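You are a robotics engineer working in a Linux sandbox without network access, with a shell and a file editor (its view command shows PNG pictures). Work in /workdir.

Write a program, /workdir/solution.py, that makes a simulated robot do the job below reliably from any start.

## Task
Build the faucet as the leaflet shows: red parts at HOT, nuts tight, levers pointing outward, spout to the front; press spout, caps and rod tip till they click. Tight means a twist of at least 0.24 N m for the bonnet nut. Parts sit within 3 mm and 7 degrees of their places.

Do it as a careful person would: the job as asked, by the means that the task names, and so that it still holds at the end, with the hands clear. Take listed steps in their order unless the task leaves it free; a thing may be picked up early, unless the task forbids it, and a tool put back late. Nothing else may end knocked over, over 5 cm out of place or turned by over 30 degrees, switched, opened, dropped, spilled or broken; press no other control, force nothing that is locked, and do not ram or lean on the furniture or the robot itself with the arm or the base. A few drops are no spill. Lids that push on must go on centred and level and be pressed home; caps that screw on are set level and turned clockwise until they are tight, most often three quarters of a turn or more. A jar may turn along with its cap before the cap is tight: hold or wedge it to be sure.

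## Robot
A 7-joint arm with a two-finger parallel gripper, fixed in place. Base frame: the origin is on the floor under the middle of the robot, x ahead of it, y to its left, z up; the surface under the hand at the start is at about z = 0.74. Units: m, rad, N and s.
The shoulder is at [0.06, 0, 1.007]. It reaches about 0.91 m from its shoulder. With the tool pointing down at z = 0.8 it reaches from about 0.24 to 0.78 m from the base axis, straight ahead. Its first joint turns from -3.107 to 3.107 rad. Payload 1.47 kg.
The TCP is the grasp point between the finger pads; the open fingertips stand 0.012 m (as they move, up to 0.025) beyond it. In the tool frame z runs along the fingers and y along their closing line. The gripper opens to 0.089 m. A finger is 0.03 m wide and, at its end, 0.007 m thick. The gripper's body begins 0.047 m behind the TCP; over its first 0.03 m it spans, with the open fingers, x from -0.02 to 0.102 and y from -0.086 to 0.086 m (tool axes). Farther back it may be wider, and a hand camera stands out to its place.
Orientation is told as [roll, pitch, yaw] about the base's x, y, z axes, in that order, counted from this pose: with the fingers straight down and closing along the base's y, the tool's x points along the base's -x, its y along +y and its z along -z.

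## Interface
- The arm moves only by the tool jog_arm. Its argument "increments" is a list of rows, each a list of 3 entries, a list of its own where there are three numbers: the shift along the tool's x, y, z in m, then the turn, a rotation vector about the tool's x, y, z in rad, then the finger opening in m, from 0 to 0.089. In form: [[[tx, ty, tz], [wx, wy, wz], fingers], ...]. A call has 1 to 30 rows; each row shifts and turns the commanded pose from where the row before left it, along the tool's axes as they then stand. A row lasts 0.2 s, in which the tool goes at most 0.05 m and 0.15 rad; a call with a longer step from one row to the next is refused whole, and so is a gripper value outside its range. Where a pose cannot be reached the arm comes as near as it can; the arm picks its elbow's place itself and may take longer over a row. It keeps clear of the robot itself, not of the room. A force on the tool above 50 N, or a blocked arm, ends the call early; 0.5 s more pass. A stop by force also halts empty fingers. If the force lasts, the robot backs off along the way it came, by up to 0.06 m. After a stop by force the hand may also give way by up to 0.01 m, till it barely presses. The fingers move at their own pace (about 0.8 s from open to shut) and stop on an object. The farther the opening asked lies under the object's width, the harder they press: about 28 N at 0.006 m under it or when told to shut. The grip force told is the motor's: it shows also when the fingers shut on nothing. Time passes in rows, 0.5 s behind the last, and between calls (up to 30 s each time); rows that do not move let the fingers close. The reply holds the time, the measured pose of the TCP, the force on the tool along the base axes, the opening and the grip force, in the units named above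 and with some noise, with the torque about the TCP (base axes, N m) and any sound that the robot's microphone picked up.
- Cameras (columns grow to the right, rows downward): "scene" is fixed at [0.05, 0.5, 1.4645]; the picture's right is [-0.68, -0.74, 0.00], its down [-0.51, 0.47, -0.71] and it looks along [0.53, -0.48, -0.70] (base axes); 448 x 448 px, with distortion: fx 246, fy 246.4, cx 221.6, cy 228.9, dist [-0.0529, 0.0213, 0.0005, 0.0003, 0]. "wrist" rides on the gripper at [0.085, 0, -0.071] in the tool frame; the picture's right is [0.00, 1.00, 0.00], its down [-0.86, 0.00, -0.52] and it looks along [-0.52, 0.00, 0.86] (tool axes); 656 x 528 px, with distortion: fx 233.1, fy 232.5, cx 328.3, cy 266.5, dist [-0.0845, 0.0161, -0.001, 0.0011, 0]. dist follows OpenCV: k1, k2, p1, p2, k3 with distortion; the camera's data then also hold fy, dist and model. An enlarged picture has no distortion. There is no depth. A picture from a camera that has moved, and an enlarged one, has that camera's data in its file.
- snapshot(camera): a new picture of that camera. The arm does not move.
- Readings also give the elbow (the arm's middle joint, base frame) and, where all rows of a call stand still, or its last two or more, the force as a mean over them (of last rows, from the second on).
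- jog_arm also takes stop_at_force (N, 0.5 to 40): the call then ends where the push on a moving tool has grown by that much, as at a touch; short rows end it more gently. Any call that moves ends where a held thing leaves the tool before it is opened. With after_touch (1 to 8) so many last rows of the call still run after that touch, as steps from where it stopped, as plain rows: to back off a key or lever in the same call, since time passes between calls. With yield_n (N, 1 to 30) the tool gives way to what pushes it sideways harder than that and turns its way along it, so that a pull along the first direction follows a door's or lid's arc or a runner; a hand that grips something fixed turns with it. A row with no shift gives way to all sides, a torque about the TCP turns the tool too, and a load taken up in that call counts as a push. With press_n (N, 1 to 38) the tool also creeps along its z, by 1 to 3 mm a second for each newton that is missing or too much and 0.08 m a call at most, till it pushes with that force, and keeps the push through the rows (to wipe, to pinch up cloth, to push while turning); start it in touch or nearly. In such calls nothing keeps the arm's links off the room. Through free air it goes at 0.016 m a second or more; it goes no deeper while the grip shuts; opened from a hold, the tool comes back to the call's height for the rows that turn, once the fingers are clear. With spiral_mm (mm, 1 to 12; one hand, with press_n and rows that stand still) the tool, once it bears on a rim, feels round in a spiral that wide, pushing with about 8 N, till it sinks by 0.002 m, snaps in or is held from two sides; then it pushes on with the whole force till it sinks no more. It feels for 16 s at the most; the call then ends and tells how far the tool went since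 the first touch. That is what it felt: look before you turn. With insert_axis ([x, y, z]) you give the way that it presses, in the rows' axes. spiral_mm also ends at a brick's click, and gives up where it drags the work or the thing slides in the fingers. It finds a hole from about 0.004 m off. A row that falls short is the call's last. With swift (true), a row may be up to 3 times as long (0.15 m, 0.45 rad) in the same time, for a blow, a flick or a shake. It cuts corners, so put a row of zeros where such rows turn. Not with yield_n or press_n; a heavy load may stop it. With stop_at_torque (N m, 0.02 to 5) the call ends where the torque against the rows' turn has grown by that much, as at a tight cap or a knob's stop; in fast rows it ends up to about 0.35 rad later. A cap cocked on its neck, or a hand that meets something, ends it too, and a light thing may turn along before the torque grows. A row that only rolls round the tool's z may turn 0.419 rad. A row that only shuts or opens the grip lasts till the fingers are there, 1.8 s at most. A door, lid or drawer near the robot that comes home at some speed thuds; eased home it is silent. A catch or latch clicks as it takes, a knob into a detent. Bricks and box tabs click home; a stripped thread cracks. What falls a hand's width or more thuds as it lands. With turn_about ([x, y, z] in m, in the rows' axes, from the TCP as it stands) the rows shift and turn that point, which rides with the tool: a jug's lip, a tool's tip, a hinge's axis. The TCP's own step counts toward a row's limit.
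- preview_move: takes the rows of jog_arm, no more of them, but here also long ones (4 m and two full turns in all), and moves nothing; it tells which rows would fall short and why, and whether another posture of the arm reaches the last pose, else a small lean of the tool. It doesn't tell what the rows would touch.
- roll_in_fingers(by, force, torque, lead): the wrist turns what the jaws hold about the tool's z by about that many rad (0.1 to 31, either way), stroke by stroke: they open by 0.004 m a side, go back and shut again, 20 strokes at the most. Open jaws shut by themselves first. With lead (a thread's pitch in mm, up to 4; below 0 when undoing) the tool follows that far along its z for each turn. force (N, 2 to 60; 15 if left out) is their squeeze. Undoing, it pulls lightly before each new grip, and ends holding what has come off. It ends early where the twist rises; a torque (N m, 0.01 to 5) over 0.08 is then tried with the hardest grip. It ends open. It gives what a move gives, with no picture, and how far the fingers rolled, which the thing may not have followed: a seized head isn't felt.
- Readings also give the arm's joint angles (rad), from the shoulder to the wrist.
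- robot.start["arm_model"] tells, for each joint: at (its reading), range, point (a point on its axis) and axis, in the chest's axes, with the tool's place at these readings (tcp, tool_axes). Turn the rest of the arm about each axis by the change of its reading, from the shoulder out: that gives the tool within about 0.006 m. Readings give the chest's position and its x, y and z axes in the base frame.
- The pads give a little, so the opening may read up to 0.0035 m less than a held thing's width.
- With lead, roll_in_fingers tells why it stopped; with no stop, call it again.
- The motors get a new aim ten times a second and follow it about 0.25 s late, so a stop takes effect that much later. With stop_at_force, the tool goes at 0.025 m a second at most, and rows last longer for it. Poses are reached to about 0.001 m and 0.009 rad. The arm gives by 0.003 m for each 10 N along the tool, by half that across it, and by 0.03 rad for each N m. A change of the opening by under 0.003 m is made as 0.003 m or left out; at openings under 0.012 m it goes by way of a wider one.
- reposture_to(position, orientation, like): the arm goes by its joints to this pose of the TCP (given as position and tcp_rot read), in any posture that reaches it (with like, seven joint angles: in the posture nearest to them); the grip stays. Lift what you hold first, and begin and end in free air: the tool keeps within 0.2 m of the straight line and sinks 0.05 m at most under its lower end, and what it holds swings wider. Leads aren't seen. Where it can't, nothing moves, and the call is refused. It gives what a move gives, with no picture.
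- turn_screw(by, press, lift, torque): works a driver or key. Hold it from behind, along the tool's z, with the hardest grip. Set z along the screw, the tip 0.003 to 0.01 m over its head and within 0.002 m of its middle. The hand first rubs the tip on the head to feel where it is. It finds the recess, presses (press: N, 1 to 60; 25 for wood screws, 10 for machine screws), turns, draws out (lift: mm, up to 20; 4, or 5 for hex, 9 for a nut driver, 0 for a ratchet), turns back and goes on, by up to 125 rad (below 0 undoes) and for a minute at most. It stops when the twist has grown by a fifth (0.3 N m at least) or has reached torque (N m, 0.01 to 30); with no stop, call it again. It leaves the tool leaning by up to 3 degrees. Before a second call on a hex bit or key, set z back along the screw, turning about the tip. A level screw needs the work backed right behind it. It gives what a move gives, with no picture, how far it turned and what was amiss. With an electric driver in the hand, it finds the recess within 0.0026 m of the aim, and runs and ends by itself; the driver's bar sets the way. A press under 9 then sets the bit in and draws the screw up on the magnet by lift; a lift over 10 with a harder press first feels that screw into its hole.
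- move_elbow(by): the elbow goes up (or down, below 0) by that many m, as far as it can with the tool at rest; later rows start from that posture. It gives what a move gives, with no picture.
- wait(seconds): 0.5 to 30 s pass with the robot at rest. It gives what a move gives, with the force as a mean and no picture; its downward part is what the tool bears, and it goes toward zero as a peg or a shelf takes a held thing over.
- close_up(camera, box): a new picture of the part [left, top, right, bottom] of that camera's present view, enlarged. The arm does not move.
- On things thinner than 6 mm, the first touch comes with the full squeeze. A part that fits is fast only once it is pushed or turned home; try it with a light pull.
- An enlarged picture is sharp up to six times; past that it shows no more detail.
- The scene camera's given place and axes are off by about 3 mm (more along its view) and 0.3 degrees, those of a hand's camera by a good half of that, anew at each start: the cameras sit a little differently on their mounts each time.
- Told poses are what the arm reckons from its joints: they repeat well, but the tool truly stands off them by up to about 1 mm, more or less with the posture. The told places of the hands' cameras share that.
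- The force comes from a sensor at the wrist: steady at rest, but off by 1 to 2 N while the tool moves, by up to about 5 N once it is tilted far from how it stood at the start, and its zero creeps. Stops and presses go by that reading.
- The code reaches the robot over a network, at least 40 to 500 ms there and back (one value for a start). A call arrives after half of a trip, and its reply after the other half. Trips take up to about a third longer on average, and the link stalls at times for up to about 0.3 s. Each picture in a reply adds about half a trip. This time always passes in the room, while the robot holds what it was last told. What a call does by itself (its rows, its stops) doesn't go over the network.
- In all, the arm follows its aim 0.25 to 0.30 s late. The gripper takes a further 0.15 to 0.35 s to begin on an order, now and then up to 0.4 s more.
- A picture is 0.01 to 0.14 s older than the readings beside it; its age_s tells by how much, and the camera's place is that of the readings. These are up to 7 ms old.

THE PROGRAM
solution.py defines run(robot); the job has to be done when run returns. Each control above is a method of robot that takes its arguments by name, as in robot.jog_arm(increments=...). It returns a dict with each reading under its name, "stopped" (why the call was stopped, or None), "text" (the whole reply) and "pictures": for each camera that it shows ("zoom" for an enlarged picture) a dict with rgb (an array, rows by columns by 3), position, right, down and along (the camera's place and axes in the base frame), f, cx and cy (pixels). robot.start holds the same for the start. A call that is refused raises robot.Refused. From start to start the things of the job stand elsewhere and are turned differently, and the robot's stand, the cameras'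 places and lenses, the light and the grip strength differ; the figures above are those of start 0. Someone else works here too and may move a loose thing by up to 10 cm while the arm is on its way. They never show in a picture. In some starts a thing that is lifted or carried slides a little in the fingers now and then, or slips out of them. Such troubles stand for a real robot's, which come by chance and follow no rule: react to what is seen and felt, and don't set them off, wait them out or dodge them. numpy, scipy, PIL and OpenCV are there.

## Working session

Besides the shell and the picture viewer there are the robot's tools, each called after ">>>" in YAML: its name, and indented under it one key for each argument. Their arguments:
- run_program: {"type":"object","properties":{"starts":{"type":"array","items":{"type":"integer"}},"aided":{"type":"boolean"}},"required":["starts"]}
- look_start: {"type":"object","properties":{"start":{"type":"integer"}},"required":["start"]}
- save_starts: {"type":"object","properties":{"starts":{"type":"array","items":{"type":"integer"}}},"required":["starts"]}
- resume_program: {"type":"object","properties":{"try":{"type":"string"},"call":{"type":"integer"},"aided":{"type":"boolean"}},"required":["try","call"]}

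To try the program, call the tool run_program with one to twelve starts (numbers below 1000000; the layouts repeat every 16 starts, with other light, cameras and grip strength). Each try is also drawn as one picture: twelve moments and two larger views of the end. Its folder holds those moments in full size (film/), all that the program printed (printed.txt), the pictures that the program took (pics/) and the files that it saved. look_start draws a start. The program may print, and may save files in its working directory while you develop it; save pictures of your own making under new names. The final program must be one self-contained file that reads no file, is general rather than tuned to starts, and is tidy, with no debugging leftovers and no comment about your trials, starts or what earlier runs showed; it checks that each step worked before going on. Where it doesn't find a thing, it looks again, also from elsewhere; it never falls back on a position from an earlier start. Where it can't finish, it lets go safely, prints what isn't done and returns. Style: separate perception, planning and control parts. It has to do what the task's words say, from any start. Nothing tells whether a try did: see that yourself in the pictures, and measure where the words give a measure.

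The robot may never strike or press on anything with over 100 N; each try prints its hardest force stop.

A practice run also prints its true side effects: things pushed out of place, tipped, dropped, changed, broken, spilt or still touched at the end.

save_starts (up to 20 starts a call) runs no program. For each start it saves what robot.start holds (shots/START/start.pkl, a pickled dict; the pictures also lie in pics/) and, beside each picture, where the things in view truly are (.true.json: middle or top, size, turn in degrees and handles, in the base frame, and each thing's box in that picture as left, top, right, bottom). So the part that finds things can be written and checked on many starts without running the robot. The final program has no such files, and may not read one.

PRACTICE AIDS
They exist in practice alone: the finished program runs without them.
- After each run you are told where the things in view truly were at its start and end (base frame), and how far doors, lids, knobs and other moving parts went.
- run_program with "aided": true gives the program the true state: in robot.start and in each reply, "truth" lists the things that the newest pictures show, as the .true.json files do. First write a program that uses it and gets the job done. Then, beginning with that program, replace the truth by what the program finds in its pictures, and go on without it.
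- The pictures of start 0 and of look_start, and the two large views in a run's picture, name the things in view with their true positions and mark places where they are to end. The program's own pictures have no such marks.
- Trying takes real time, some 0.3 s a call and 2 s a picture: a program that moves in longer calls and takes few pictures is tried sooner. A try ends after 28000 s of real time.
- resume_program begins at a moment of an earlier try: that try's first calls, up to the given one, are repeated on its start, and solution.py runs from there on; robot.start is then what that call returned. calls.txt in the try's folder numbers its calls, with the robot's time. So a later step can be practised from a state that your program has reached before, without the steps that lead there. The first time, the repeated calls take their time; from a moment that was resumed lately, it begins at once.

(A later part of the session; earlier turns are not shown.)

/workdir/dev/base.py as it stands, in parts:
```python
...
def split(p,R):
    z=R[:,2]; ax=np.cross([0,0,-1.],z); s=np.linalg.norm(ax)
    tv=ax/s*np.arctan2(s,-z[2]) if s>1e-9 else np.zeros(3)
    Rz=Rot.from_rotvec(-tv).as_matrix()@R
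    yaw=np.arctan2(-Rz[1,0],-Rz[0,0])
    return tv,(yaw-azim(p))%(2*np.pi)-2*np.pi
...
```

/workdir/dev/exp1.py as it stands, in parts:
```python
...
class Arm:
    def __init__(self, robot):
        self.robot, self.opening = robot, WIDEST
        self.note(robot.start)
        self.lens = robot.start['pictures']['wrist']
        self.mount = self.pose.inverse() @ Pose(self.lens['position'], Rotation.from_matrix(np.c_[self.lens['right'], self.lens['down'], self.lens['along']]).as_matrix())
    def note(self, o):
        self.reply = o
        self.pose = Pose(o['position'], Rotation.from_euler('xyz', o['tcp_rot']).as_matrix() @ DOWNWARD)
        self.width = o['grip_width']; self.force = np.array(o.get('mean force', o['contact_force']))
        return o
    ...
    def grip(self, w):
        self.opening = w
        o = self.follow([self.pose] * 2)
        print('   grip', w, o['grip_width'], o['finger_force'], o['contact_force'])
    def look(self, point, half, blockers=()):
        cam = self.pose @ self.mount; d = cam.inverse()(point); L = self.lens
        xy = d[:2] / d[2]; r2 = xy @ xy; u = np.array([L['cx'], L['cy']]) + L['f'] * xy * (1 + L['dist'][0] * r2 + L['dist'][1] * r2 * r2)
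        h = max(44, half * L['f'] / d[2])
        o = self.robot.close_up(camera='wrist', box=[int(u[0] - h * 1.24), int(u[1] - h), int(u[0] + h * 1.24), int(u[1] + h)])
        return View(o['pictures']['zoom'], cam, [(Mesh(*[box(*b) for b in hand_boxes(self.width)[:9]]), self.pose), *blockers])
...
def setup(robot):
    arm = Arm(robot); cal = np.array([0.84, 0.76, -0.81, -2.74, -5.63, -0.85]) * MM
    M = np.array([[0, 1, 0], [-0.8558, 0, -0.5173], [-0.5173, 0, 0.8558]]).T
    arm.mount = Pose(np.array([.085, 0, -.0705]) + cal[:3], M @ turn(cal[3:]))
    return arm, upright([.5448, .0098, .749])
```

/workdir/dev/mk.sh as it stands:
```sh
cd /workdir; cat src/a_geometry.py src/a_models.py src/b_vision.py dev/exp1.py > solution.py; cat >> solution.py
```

View /tmp/a.png

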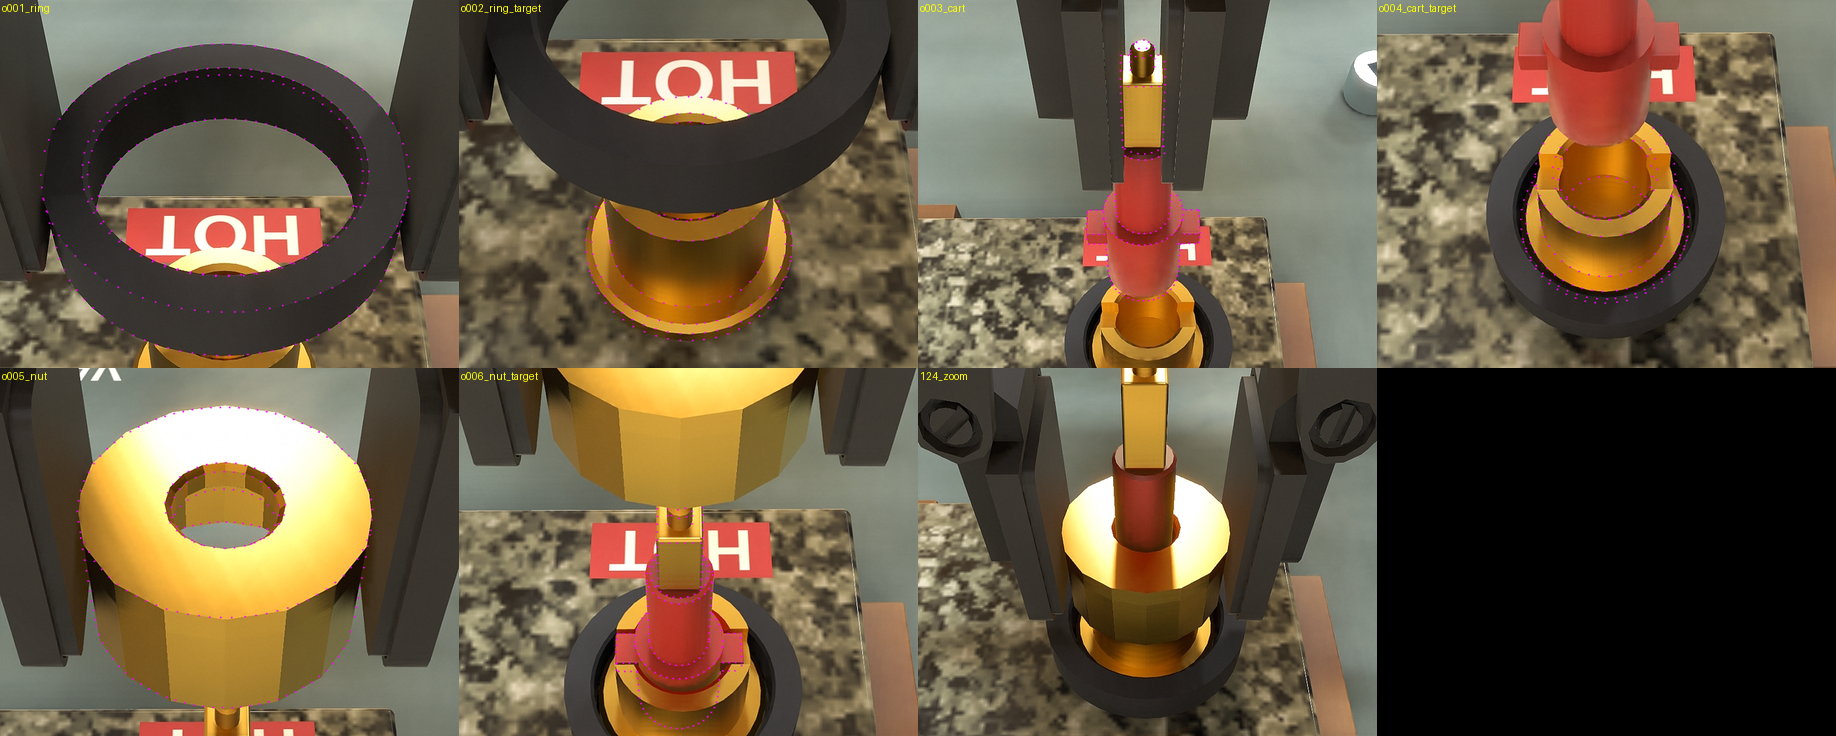

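```bash
cd /workdir; sh dev/mk.sh <<'EOF'
def run(robot):
    arm, deck = setup(robot)
    arm.opening=0.0275
    print(arm.reply['text'])
    z0=arm.pose.t[2]
    def rep(tag):
        o=arm.reply; print(tag,'dz',round((arm.pose.t[2]-z0)*1000,1),'j7',o['joint angles'][6],'F',o['contact_force'],'T',o['torque'],o['grip_width'],o['stopped'],[l for l in o['text'].split('\n')][13:])
    arm.note(robot.jog_arm(increments=[[[0,0,0],[0,0,0],arm.opening]]*4,press_n=5)); rep('press')
    tot=0
    for i in range(40):
        if arm.reply['joint angles'][6]>1.7:
            arm.grip(0.046); arm.note(robot.jog_arm(increments=[[[0,0,0],[0,0,-0.393],arm.opening]]*8)); arm.grip(0.0275); rep('regrip')
        o=arm.note(robot.jog_arm(increments=[[[0,0,0],[0,0,0.1],arm.opening]]*5+[[[0,0,0],[0,0,0],arm.opening]],press_n=5,stop_at_torque=0.3)); tot+=.5; rep(tot)
        if o['stopped'] or abs(o['torque'][2])>0.3: break
    for i in range(6):
        o=arm.note(robot.jog_arm(increments=[[[0,0,0],[0,0,0.02],arm.opening]]*2)); rep('more')
        if abs(o['torque'][2])>0.4: break
    arm.look(deck([0,.1016,.05]), .04)
    print(o['text'])
EOF
sed -i "s/self.lens = robot.start\['pictures'\]\['wrist'\]/self.lens = (robot.start['pictures'].get('wrist') or robot.snapshot(camera='wrist')['pictures']['wrist'])/; s/self.note(robot.start)/self.note(robot.start if 'position' in robot.start else robot.wait(seconds=0.5))/" solution.py dev/exp1.py
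```

```text
(no output)
```

>>> resume_program:
  try: "007_start0"
  call: 102

```text
start 0: the program ran to its end; ended at 242 s after 65 calls; force stops 0; side effects: fc nut is still touched; fc seal is still touched; picture: runs/008_start0/film.png
truly, at the start (base frame, m): red cartridge middle [0.595, -0.19, 0.785], turned -90.0 degrees; chrome bell cover middle [0.53, -0.315, 0.771], turned -95.0 degrees; faucet lever middle [0.401, -0.224, 0.757], turned 155.0 degrees; blue cartridge middle [0.595, 0.21, 0.785], turned -90.0 degrees; chrome bell cover middle [0.334, 0.345, 0.771], turned 55.0 degrees; faucet lever middle [0.408, 0.234, 0.757], turned 110.0 degrees; black base ring middle [0.317, 0.262, 0.753], turned -45.0 degrees; black base ring middle [0.417, 0.142, 0.754], turned -137.0 degrees; black base ring middle [0.495, -0.2, 0.754], turned -90.0 degrees; drain lift rod middle [0.5, 0.32, 0.794], turned -90.0 degrees; bonnet nut middle [0.595, -0.265, 0.758], turned -90.0 degrees; red index cap middle [0.466, -0.141, 0.755], turned 157.0 degrees; bonnet nut middle [0.595, 0.285, 0.758], turned -90.0 degrees; blue index cap middle [0.423, 0.393, 0.755], turned -32.0 degrees; faucet spout middle [0.423, -0.33, 0.803], turned -90.0 degrees; brass rod tip middle [0.436, -0.083, 0.757], turned 25.0 degrees
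truly, at the end (base frame, m): red cartridge middle [0.545, 0.111, 0.809], turned -90.0 degrees; chrome bell cover middle [0.53, -0.315, 0.771], turned -95.0 degrees; faucet lever middle [0.401, -0.224, 0.757], turned 155.0 degrees; blue cartridge middle [0.595, 0.21, 0.785], turned -90.0 degrees; chrome bell cover middle [0.334, 0.345, 0.771], turned 55.0 degrees; faucet lever middle [0.409, 0.234, 0.757], turned 110.0 degrees; black base ring middle [0.317, 0.262, 0.753], turned -45.0 degrees; black base ring middle [0.545, 0.111, 0.774], turned -96.0 degrees; black base ring middle [0.495, -0.2, 0.754], turned -90.0 degrees; drain lift rod middle [0.5, 0.32, 0.794], turned -90.0 degrees; bonnet nut middle [0.595, -0.265, 0.758], turned -90.0 degrees; bonnet nut middle [0.545, 0.111, 0.794], turned -93.0 degrees; blue index cap middle [0.423, 0.393, 0.755], turned -32.0 degrees; faucet spout middle [0.421, -0.331, 0.802], turned -89.0 degrees; brass rod tip middle [0.436, -0.083, 0.757], turned 25.0 degrees; faucet deck middle [0.545, 0.009, 0.777], turned -90.0 degrees
3 j7 -0.459 F [-2.7, -0.6, 4.2] T [0.06, 0.0, 0.0] 0.036 None []
12.5 dz -12.2 j7 0.017 F [-3.5, 1.0, 5.1] T [0.0, -0.05, 0.02] 0.036 None []
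13.0 dz -12.5 j7 0.487 F [-3.0, 1.3, 6.0] T [-0.02, 0.06, 0.01] 0.036 None []
13.5 dz -12.6 j7 0.956 F [-1.3, 2.1, 3.6] T [0.01, 0.03, 0.02] 0.036 None []
14.0 dz -12.6 j7 1.421 F [-1.2, 2.4, 4.9] T [-0.03, 0.13, 0.02] 0.036 None []
14.5 dz -12.8 j7 1.874 F [1.9, 2.2, 3.4] T [0.05, 0.14, 0.01] 0.036 None []
   grip 0.046 0.046 0.1 [0.0, -0.5, -0.5]
   grip 0.0275 0.0355 27.8 [-0.4, -0.4, -0.1]
regrip dz -15.3 j7 -1.045 F [-0.4, -0.4, -0.1] T [0.06, -0.08, 0.0] 0.0355 None []
15.0 dz -15.4 j7 -0.572 F [-3.4, -1.4, 7.2] T [0.02, 0.02, 0.03] 0.0355 None []
15.5 dz -15.4 j7 -0.101 F [-4.2, -0.7, 7.2] T [0.0, -0.01, 0.02] 0.0355 None []
16.0 dz -15.5 j7 0.372 F [-1.7, 1.0, 4.1] T [0.04, 0.0, 0.02] 0.0355 None []
16.5 dz -15.7 j7 0.841 F [-0.8, 1.4, 3.8] T [-0.03, 0.02, -0.01] 0.0355 None []
17.0 dz -15.7 j7 1.307 F [-0.9, 1.8, 5.7] T [0.1, 0.05, 0.01] 0.0355 None []
17.5 dz -15.7 j7 1.77 F [0.2, 1.5, 5.2] T [0.01, 0.08, 0.03] 0.0355 None []
   grip 0.046 0.046 0.0 [-0.5, -0.4, -0.2]
   grip 0.0275 0.0355 22.5 [-0.5, -0.9, 6.8]
regrip dz -15.7 j7 -1.155 F [-0.5, -0.9, 6.8] T [0.08, 0.03, -0.01] 0.0355 None []
18.0 dz -15.8 j7 -0.681 F [-0.5, -1.0, 4.8] T [0.06, 0.05, 0.03] 0.0355 None []
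18.5 dz -15.6 j7 -0.208 F [-0.7, -0.2, 5.1] T [0.06, -0.01, 0.02] 0.0355 None []
19.0 dz -15.5 j7 0.169 F [0.8, -0.1, 1.9] T [0.11, 0.05, -0.16] 0.0355 stopped in row 6: the torque grew by the amount asked; the commanded pose is now the measured one []
more dz -15.5 j7 0.199 F [1.2, -0.3, 0.5] T [0.06, 0.01, 0.19] 0.0355 None []
more dz -15.6 j7 0.237 F [-0.1, -0.1, 0.0] T [0.11, -0.01, 0.22] 0.0355 None []
more dz -15.6 j7 0.276 F [-0.1, -0.5, -0.3] T [-0.01, -0.06, 0.21] 0.0355 None []
more dz -15.5 j7 0.311 F [0.0, -0.5, -0.2] T [0.04, -0.02, 0.2] 0.0355 None []
more dz -15.4 j7 0.353 F [0.0, -0.6, 0.0] T [0.1, -0.01, 0.14] 0.0352 None []
more dz -15.4 j7 0.393 F [0.1, -0.4, -0.1] T [0.08, -0.01, 0.11] 0.0352 None []
time: 242.2
position: [0.544, 0.1118, 0.8038]
tcp_rot: [0.0, 0.0, 2.878]
contact_force: [0.1, -0.4, -0.1]
torque: [0.08, -0.01, 0.11]
grip_width: 0.0352
finger_force: 25.5
joint angles: [0.485, 0.34, -0.264, 2.128, 0.138, 0.688, 0.393]
elbow: [0.1949, 0.056, 1.2659]
joints allow a turn about the tool's z of: [3.316, -4.189]
chest position: [-0.0, -0.0, 1.0071]
chest axes: [[1.0, 0.0, 0.0], [0.0, 1.0, 0.0], [0.0, 0.0, 1.0]]
```

```bash
cd /workdir; d=$(ls -d runs/* | tail -1); echo $d; cut -c1-260 $d/printed.txt | head -60; tail -1 $d/calls.txt
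```

```text
runs/008_start0
time: 128.3
position: [0.5454, 0.1114, 0.8192]
tcp_rot: [-0.002, -0.002, 3.138]
contact_force: [0.8, 0.3, 0.6]
torque: [0.09, -0.05, 0.0]
grip_width: 0.036
finger_force: 27.6
joint angles: [0.927, 0.401, -0.733, 2.101, 0.387, 0.773, -0.044]
elbow: [0.1781, 0.0991, 1.261]
joints allow a turn about the tool's z of: [3.491, -3.316]
chest position: [-0.0, -0.0, 1.0071]
chest axes: [[1.0, 0.0, 0.0], [0.0, 1.0, 0.0], [0.0, 0.0, 1.0]]
stopped in row 7: the force on the tool changed by as much as was asked; the commanded pose now lies on the row's line, as far along as the tool got
press dz 0.0 j7 -0.045 F [-0.7, 0.8, 5.8] T [0.04, 0.03, -0.01] 0.036 None []
0.5 dz -0.1 j7 0.417 F [0.1, 1.4, 3.8] T [0.03, 0.04, 0.02] 0.036 None []
1.0 dz -0.1 j7 0.871 F [-1.2, 0.0, 5.3] T [0.02, 0.04, 0.02] 0.036 None []
1.5 dz -0.2 j7 1.326 F [-0.1, 0.2, 3.0] T [0.05, 0.02, 0.02] 0.036 None []
2.0 dz -0.7 j7 1.775 F [-2.4, -1.0, 3.9] T [0.05, -0.03, 0.03] 0.036 None []
   grip 0.046 0.046 0.0 [0.0, -0.1, 0.1]
   grip 0.0275 0.036 22.7 [0.2, -0.1, -0.2]
regrip dz -1.5 j7 -1.086 F [0.2, -0.1, -0.2] T [0.02, 0.02, 0.0] 0.036 None []
2.5 dz -1.6 j7 -0.613 F [-4.0, 0.2, 4.5] T [0.0, 0.04, 0.03] 0.036 None []
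3.0 dz -1.7 j7 -0.14 F [-4.5, 0.1, 4.4] T [0.04, 0.03, 0.02] 0.036 None []
3.5 dz -1.9 j7 0.321 F [-4.0, 0.3, 4.7] T [-0.02, -0.01, 0.02] 0.036 None []
4.0 dz -2.0 j7 0.785 F [-4.3, 0.8, 4.7] T [-0.04, 0.03, 0.02] 0.036 None []
4.5 dz -2.2 j7 1.239 F [-1.9, 1.0, 4.0] T [-0.01, 0.07, 0.01] 0.036 None []
5.0 dz -2.6 j7 1.691 F [-2.8, 1.4, 4.4] T [0.15, -0.02, 0.0] 0.036 None []
5.5 dz -2.7 j7 2.14 F [-1.0, 0.7, 3.7] T [0.02, -0.01, 0.01] 0.036 None []
   grip 0.046 0.0464 0.1 [0.2, 0.0, 0.1]
   grip 0.0275 0.036 27.0 [-0.4, 0.1, -0.2]
regrip dz -4.6 j7 -0.707 F [-0.4, 0.1, -0.2] T [0.07, -0.04, -0.02] 0.036 None []
6.0 dz -4.7 j7 -0.234 F [-3.2, -0.5, 5.8] T [0.03, 0.04, 0.02] 0.036 None []
6.5 dz -5.0 j7 0.236 F [-5.0, 0.1, 6.4] T [0.01, 0.05, 0.01] 0.036 None []
7.0 dz -5.1 j7 0.7 F [-1.8, 0.6, 5.3] T [-0.01, 0.1, 0.02] 0.036 None []
7.5 dz -5.2 j7 1.164 F [-1.6, 0.3, 5.5] T [0.02, 0.05, 0.0] 0.036 None []
8.0 dz -5.3 j7 1.62 F [-1.9, 0.8, 5.8] T [0.02, 0.08, 0.01] 0.036 None []
8.5 dz -5.4 j7 2.072 F [-0.2, 0.6, 3.7] T [0.04, 0.04, 0.02] 0.036 None []
   grip 0.046 0.046 0.0 [-0.2, -0.3, -0.1]
   grip 0.0275 0.036 22.5 [-0.4, -0.1, -0.1]
regrip dz -8.3 j7 -0.812 F [-0.4, -0.1, -0.1] T [0.09, 0.01, -0.03] 0.036 None []
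9.0 dz -8.7 j7 -0.342 F [-5.3, 0.0, 7.0] T [0.01, 0.01, 0.01] 0.036 None []
9.5 dz -8.8 j7 0.133 F [-4.3, 0.4, 4.9] T [0.02, 0.04, 0.01] 0.036 None []
10.0 dz -8.8 j7 0.602 F [-4.4, 2.5, 4.6] T [0.0, 0.0, -0.02] 0.036 None []
10.5 dz -9.0 j7 1.061 F [-1.7, 2.0, 4.9] T [0.0, 0.03, 0.02] 0.036 None []
11.0 dz -9.1 j7 1.525 F [-2.1, 2.2, 5.3] T [0.01, 0.08, 0.01] 0.036 None []
11.5 dz -9.3 j7 1.979 F [-0.9, 1.7, 4.8] T [0.14, -0.13, 0.0] 0.036 None []
   grip 0.046 0.0464 0.0 [-0.4, -0.1, -0.1]
   grip 0.0275 0.036 27.6 [0.6, 0.0, -0.3]
regrip dz -12.2 j7 -0.934 F [0.6, 0.0, -0.3] T [-0.02, -0.07, -0.02] 0.036 None []
12.0 dz -12.3 j7 -0.459 F [-2.7, -0.6, 4.2] T [0.06, 0.0, 0.0] 0.036 None []
12.5 dz -12.2 j7 0.017 F [-3.5, 1.0, 5.1] T [0.0, -0.05, 0.02] 0.036 None []
13.0 dz -12.5 j7 0.487 F [-3.0, 1.3, 6.0] T [-0.02, 0.06, 0.01] 0.036 None []
13.5 dz -12.6 j7 0.956 F [-1.3, 2.1, 3.6] T [0.01, 0.03, 0.02] 0.036 None []
14.0 dz -12.6 j7 1.421 F [-1.2, 2.4, 4.9] T [-0.03, 0.13, 0.02] 0.036 None []
14.5 dz -12.8 j7 1.874 F [1.9, 2.2, 3.4] T [0.05, 0.14, 0.01] 0.036 None []
   grip 0.046 0.046 0.1 [0.0, -0.5, -0.5]
   grip 0.0275 0.0355 27.8 [-0.4, -0.4, -0.1]
regrip dz -15.3 j7 -1.045 F [-0.4, -0.4, -0.1] T [0.06, -0.08, 0.0] 0.0355 None []
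15.0 dz -15.4 j7 -0.572 F [-3.4, -1.4, 7.2] T [0.02, 0.02, 0.03] 0.0355 None []
15.5 dz -15.4 j7 -0.101 F [-4.2, -0.7, 7.2] T [0.0, -0.01, 0.02] 0.0355 None []
167 242.3 s close_up
```

```bash
cd /workdir && ls -la . src dev runs && cat src/a_geometry.py src/a_models.py
```

```text
.:
total 60
drwxr-xr-x  8 agent agent  4096 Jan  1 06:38 .
drwxr-xr-x 22 root  root   4096 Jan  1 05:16 ..
drwxr-xr-x  2 agent agent  4096 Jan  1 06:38 dev
drwxr-xr-x  2 agent agent  4096 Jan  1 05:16 pics
drwxr-xr-x  9 agent agent  4096 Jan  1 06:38 runs
drwxr-xr-x 18 agent agent  4096 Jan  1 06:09 shots
-rw-r--r--  1 agent agent 25440 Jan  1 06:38 solution.py
drwxr-xr-x  2 agent agent  4096 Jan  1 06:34 src
drwxr-xr-x  3 agent agent  4096 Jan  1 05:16 start0

dev:
total 72
drwxr-xr-x 2 agent agent 4096 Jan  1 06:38 .
drwxr-xr-x 8 agent agent 4096 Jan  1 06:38 ..
-rw-r--r-- 1 agent agent 2940 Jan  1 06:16 base.py
-rw-r--r-- 1 agent agent  743 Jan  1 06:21 cal1.py
-rw-r--r-- 1 agent agent 1401 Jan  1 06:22 cal2.py
-rw-r--r-- 1 agent agent 1775 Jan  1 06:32 cal3.py
-rw-r--r-- 1 agent agent 7749 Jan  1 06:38 exp1.py
-rw-r--r-- 1 agent agent 4252 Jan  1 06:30 fit2.py
-rw-r--r-- 1 agent agent 2472 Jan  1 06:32 fit3.py
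-rw-r--r-- 1 agent agent 3667 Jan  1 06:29 fitdims.py
-rw-r--r-- 1 agent agent 1300 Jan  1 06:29 lib.py
-rw-r--r-- 1 agent agent 2785 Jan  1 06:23 meas.py
-rw-r--r-- 1 agent agent  113 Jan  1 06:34 mk.sh
-rw-r--r-- 1 agent agent  625 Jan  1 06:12 mont.py
-rw-r--r-- 1 agent agent 1194 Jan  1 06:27 ortho.py
-rw-r--r-- 1 agent agent 2038 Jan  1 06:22 prof.py

runs:
total 36
drwxr-xr-x 9 agent agent 4096 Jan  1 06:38 .
drwxr-xr-x 8 agent agent 4096 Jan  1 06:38 ..
drwxr-xr-x 4 agent agent 4096 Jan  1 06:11 002_start0
drwxr-xr-x 4 agent agent 4096 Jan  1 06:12 003_start0
drwxr-xr-x 4 agent agent 4096 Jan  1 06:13 004_start0
drwxr-xr-x 4 agent agent 4096 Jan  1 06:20 005_start0
drwxr-xr-x 4 agent agent 4096 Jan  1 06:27 006_start7
drwxr-xr-x 4 agent agent 4096 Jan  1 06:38 007_start0
drwxr-xr-x 4 agent agent 4096 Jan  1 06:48 008_start0

src:
total 28
drwxr-xr-x 2 agent agent 4096 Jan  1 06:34 .
drwxr-xr-x 8 agent agent 4096 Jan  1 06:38 ..
-rw-r--r-- 1 agent agent 6910 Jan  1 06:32 a_geometry.py
-rw-r--r-- 1 agent agent 3209 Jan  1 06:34 a_models.py
-rw-r--r-- 1 agent agent 6477 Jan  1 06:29 b_vision.py
"""Assembles a three-hole faucet in the order of its leaflet.

The file has five parts: geometry and part models, perception, planning, control, and the job itself.
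"""
import itertools
from dataclasses import dataclass, field

import cv2
import numpy as np
from scipy.spatial.transform import Rotation

# ======================================================================================================
# Geometry and part models
# ======================================================================================================

MM = 1e-3
DEG = np.pi / 180
X, Y, Z = np.eye(3)


def unit(v):
    return v / (np.linalg.norm(v, axis=-1, keepdims=True) + 1e-12)


def wrap(angle, period=2 * np.pi):
    return (angle + period / 2) % period - period / 2


def turn(rotation_vector):
    return Rotation.from_rotvec(rotation_vector).as_matrix()


def turn_vector(matrix):
    return Rotation.from_matrix(matrix).as_rotvec()


def swing(a, b):
    """Rotation vector of the shortest turn from direction a to direction b."""
    axis = np.cross(a, b)
    if np.linalg.norm(axis) < 1e-9:
        axis = np.cross(a, X if abs(a[0]) < 0.9 else Y) * 1e-9
    return unit(axis / np.linalg.norm(axis)) * np.arctan2(np.linalg.norm(axis), np.dot(a, b))


class Pose:
    """A rigid transform."""

    def __init__(self, t=(0, 0, 0), R=None):
        self.t = np.array(t, float)
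        self.R = np.eye(3) if R is None else np.array(R, float)

    def __matmul__(self, other):
        return Pose(self(other.t), self.R @ other.R)

    def __call__(self, points):
        return np.asarray(points) @ self.R.T + self.t

    def inverse(self):
        return Pose(-self.R.T @ self.t, self.R.T)

    def shifted(self, by):
        return Pose(self.t + by, self.R)

    def turned(self, rotation_vector, about=None):
        about, R = self.t if about is None else about, turn(rotation_vector)
        return Pose(about + R @ (self.t - about), R @ self.R)

    @property
    def axis(self):
        return self.R[:, 2]

    @property
    def tilt(self):
        return np.arccos(np.clip(self.R[2, 2], -1, 1))

    @property
    def yaw(self):
        level = turn(swing(self.axis, Z)) @ self.R
        return np.arctan2(level[1, 0], level[0, 0])


def upright(t, yaw=0.0):
    return Pose(t, turn(Z * yaw))


def lathe(profile, sides=40):
    """Rings of a solid of revolution; the (radius, height) profile in mm has the solid on its left."""
    r, z = np.array(profile, float).T[:, :, None] * MM
    a = (np.arange(sides) + 0.5) * 2 * np.pi / sides
    return np.stack([r * np.cos(a), r * np.sin(a), z + 0 * a], -1)


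def square(profile):
    """Like lathe, for a square section; the profile gives half widths."""
    return lathe([(w * np.sqrt(2), z) for w, z in profile], 4)


def box(x, y, z):
    """Rings of a box with the given extents in mm."""
    low, high = np.array([x, y, z], float).T * MM
    return (low + high) / 2 + square([(0, -1), (1, -1), (1, 1), (0, 1)]) / MM * (high - low) / 2


def tube(path, sides=32):
    """Rings of a tube with a closed far end, along a path of (x, z, radius) in mm."""
    steps = unit(np.diff(np.array(path, float)[:, :2], axis=0))
    headings = np.arctan2(*np.vstack([steps[:1], steps[1:] + steps[:-1], steps[-1:]]).T)
    rings = [Pose([x * MM, 0, z * MM], turn(Y * heading))(lathe([(r, 0)], sides)[0])
             for (x, z, r), heading in zip(path, headings)]
    return np.array([*rings, np.tile(rings[-1].mean(0), (sides, 1))])


class Mesh:
    """A quad mesh joined from stacks of rings; folds sharper than `sharp` show as lines in a picture."""

    def __init__(self, *stacks, sharp=30 * DEG):
        vertices, quads, edges, sides = [], [], [], []
        for rings in stacks:
            corner = sum(map(len, vertices)) + np.arange(rings[..., 0].size).reshape(rings.shape[:2])
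            face = sum(map(len, quads)) + np.arange(corner[1:].size).reshape(corner[1:].shape)
            after = np.roll(corner, -1, 1)
            vertices.append(rings.reshape(-1, 3))
            quads.append(np.stack([corner[:-1], after[:-1], after[1:], corner[1:]], -1).reshape(-1, 4))
            edges += [np.stack([corner[1:-1], after[1:-1]], -1), np.stack([corner[:-1], corner[1:]], -1)]
            sides += [np.stack([face[:-1], face[1:]], -1), np.stack([np.roll(face, 1, 1), face], -1)]
            if np.allclose(rings[0], rings[-1]):
                edges.append(np.stack([corner[0], after[0]], -1))
                sides.append(np.stack([face[-1], face[0]], -1))
        self.vertices = np.vstack(vertices)
        self.quads = q = self.vertices[np.vstack(quads)]
        self.edges = self.vertices[np.vstack([e.reshape(-1, 2) for e in edges])]
        self.sides = np.vstack([s.reshape(-1, 2) for s in sides])
        self.normals = unit(np.cross(q[:, 2] - q[:, 0], q[:, 3] - q[:, 1]) / MM ** 2)
        self.sharp = self.normals[self.sides].prod(1).sum(-1) < np.cos(sharp)
        low, high = self.vertices.min(0), self.vertices.max(0)
        self.centre = (low + high) / 2
        self.radius = np.linalg.norm(self.vertices - self.centre, axis=1).max()

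    def faces_toward(self, eye):
        return ((eye - self.quads.mean(1)) * self.normals).sum(-1) > 0

    def hides(self, eye, points):
        """Which points lie behind this mesh as seen from the eye."""
        front = self.faces_toward(eye)
        corners, normals, rays = self.quads[front] - eye, self.normals[front], points - eye
        walls = np.cross(corners, np.roll(corners, -1, 1))
        behind = rays @ normals.T < (corners[:, 0] * normals).sum(-1) - 0.15 * MM
        for k in range(4):
            behind &= rays @ walls[:, k].T <= 0
        return behind.any(1)

    def outline(self, eye, count):
        """Points on the folds and contours that the eye sees, and the lines' directions there."""
        front = self.faces_toward(eye)[self.sides]
        edges = self.edges[front.any(1) & (self.sharp | ~front.all(1))]
        steps = edges[:, 1] - edges[:, 0]
        lengths = np.linalg.norm(np.cross(steps, unit(edges[:, 0] - eye)), axis=1) + 1e-12
        ends = np.cumsum(lengths)
        marks = (np.arange(count) + 0.5) * ends[-1] / count
        k = np.searchsorted(ends, marks)
        points = edges[k, 1] - steps[k] * ((ends[k] - marks) / lengths[k])[:, None]
        seen = ~self.hides(eye, points)
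        return points[seen], unit(steps[k])[seen]

    def surface(self, spacing=3 * MM):
        """Points spread over the surface."""
        points = []
        for a, b, c, d in self.quads:
            u, v = (np.linspace(0, 1, 2 + int(np.linalg.norm(side) / spacing))[:, None] for side in (c - d, d - a))
            near, far = a + u * (b - a), d + u * (c - d)
            points.append((near + v[:, None] * (far - near)).reshape(-1, 3))
        points = np.vstack(points)
        return points[np.unique(np.round(points / spacing), axis=0, return_index=True)[1]]


# Parts stand on z = 0 with their axis along z; a lever's handle and the spout's nose point along x.
RING = Mesh(lathe([(20, 0), (25.5, 0), (25.5, 10), (19.9, 10), (19.2, 9.3), (19.2, 0.7), (20, 0)]))
CARTRIDGE = Mesh(lathe([(0, 0), (8.8, 0), (8.8, 26), (5.9, 26), (5.9, 51), (5.1, 51.8), (0, 51.8)], 32),
                 square([(3.7, 51.8), (3.7, 67.4), (0, 67.4)]),
                 lathe([(2, 67.4), (2, 72), (1.1, 73), (0, 73)], 16),
                 box((-12.7, 12.7), (-3.3, 3.3), (17.8, 21.8)))
NUT = Mesh(lathe([(15, 0), (17.85, 0), (17.85, 17.7), (7.3, 17.7), (6.6, 16.9), (6.6, 14), (15, 14), (15, 0)]))
BELL = Mesh(lathe([(19.5, 0), (22.5, 0), (22.5, 22), (21.6, 28), (13.8, 40.2), (11, 45), (6.7, 45), (6.7, 38),
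                   (19.5, 22), (19.5, 0)]), sharp=50 * DEG)
LEVER = Mesh(lathe([(6.2, 0), (11, 0), (11, 16), (6.2, 16)]), square([(6.3, 16), (4.2, 16), (4.2, 0), (6.3, 0)]),
             Pose([0, 0, 7.8 * MM], turn(Y * np.pi / 2))(
                 lathe([(4.2, 10), (6.4, 50.6), (6.4, 58), (3.9, 62), (0, 62)], 24)), sharp=60 * DEG)
CAP = Mesh(lathe([(0, 0), (9, 0), (9, 10.2), (5.4, 12), (0, 13)]), sharp=40 * DEG)
ROD = Mesh(lathe([(0, 0), (4, 0), (4, 84), (2, 84), (2, 88.4), (1.3, 89.3), (0, 89.3)], 24))
TIP = Mesh(lathe([(0, 0), (8, 0), (8, 13.1), (4.8, 15), (0, 16)]), sharp=40 * DEG)
SPOUT = Mesh(lathe([(0, 30), (9.5, 30), (9.5, 1.3), (10.7, 0), (22.4, 0), (22.4, 5), (15.8, 14.1), (14.7, 28),
                    (13.9, 51.8)]),
             tube([(0, 51.8, 13.8), (3.9, 69.9, 13.8), (16.7, 82.4, 13.2), (32.9, 91.8, 12), (50.6, 92.9, 11.7),
                   (72.8, 87, 11.4), (87.7, 67.9, 11)]), sharp=60 * DEG)

# The deck's frame lies on the mat under the spout's stub, with x to the rear and y toward HOT.
SLAB = Mesh(box((-52, 52), (-145, 145), (0, 20)))
FLANGE = [(0, 20), (18.5, 20), (18.5, 22.7), (17.3, 24)]
VALVE = Mesh(lathe(FLANGE + [(14, 24), (14, 46), (10.5, 46), (9.5, 44.9), (9.5, 24), (0, 24)]))
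STUB = Mesh(lathe(FLANGE + [(9, 24), (9, 54.5), (7.5, 56), (0, 56)]))
GUIDE = Mesh(lathe([(0, 20), (8, 20), (8, 42), (5.6, 42), (4.6, 40.8), (4.6, 24), (0, 24)]))
FITTINGS = {"hot": (VALVE, Pose([0, 101.6 * MM, 0])), "cold": (VALVE, Pose([0, -101.6 * MM, 0])),
            "stub": (STUB, Pose()), "guide": (GUIDE, Pose([37 * MM, 0, 0]))}

WIDEST = 0.089


def fingertips(opening):
    """How far the fingertips stand beyond the TCP: the fingers swing on links 55 mm long."""
    return np.sqrt(0.055 ** 2 - (opening / 2 - 0.009) ** 2) - 0.030


def hand_boxes(opening):
    """The hand as boxes (x, y and z extents in mm) in the tool frame; fingers first."""
    gap, tip = opening / 2 / MM, fingertips(opening) / MM
    finger = [((-15, 15), (gap, gap + 7), (tip - 18, tip)), ((-15, 15), (gap, gap + 14), (tip - 40, tip - 16)),
              ((-15, 15), (gap + 3, gap + 27), (tip - 56, tip - 32)), ((-15, 15), (gap, gap + 42), (-85, tip - 52))]
    return finger + [(x, (-y[1], -y[0]), z) for x, y, z in finger] + [
        ((-21, 21), (-55, 55), (-80, -47)), ((-38, 38), (-58, 58), (-160, -80)), ((-62, -20), (-22, 22), (-140, -85)),
        ((66, 102), (-16, 16), (-92, -47)), ((20, 80), (-10, 10), (-135, -75)), ((-50, 50), (-50, 50), (-290, -160))]
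```

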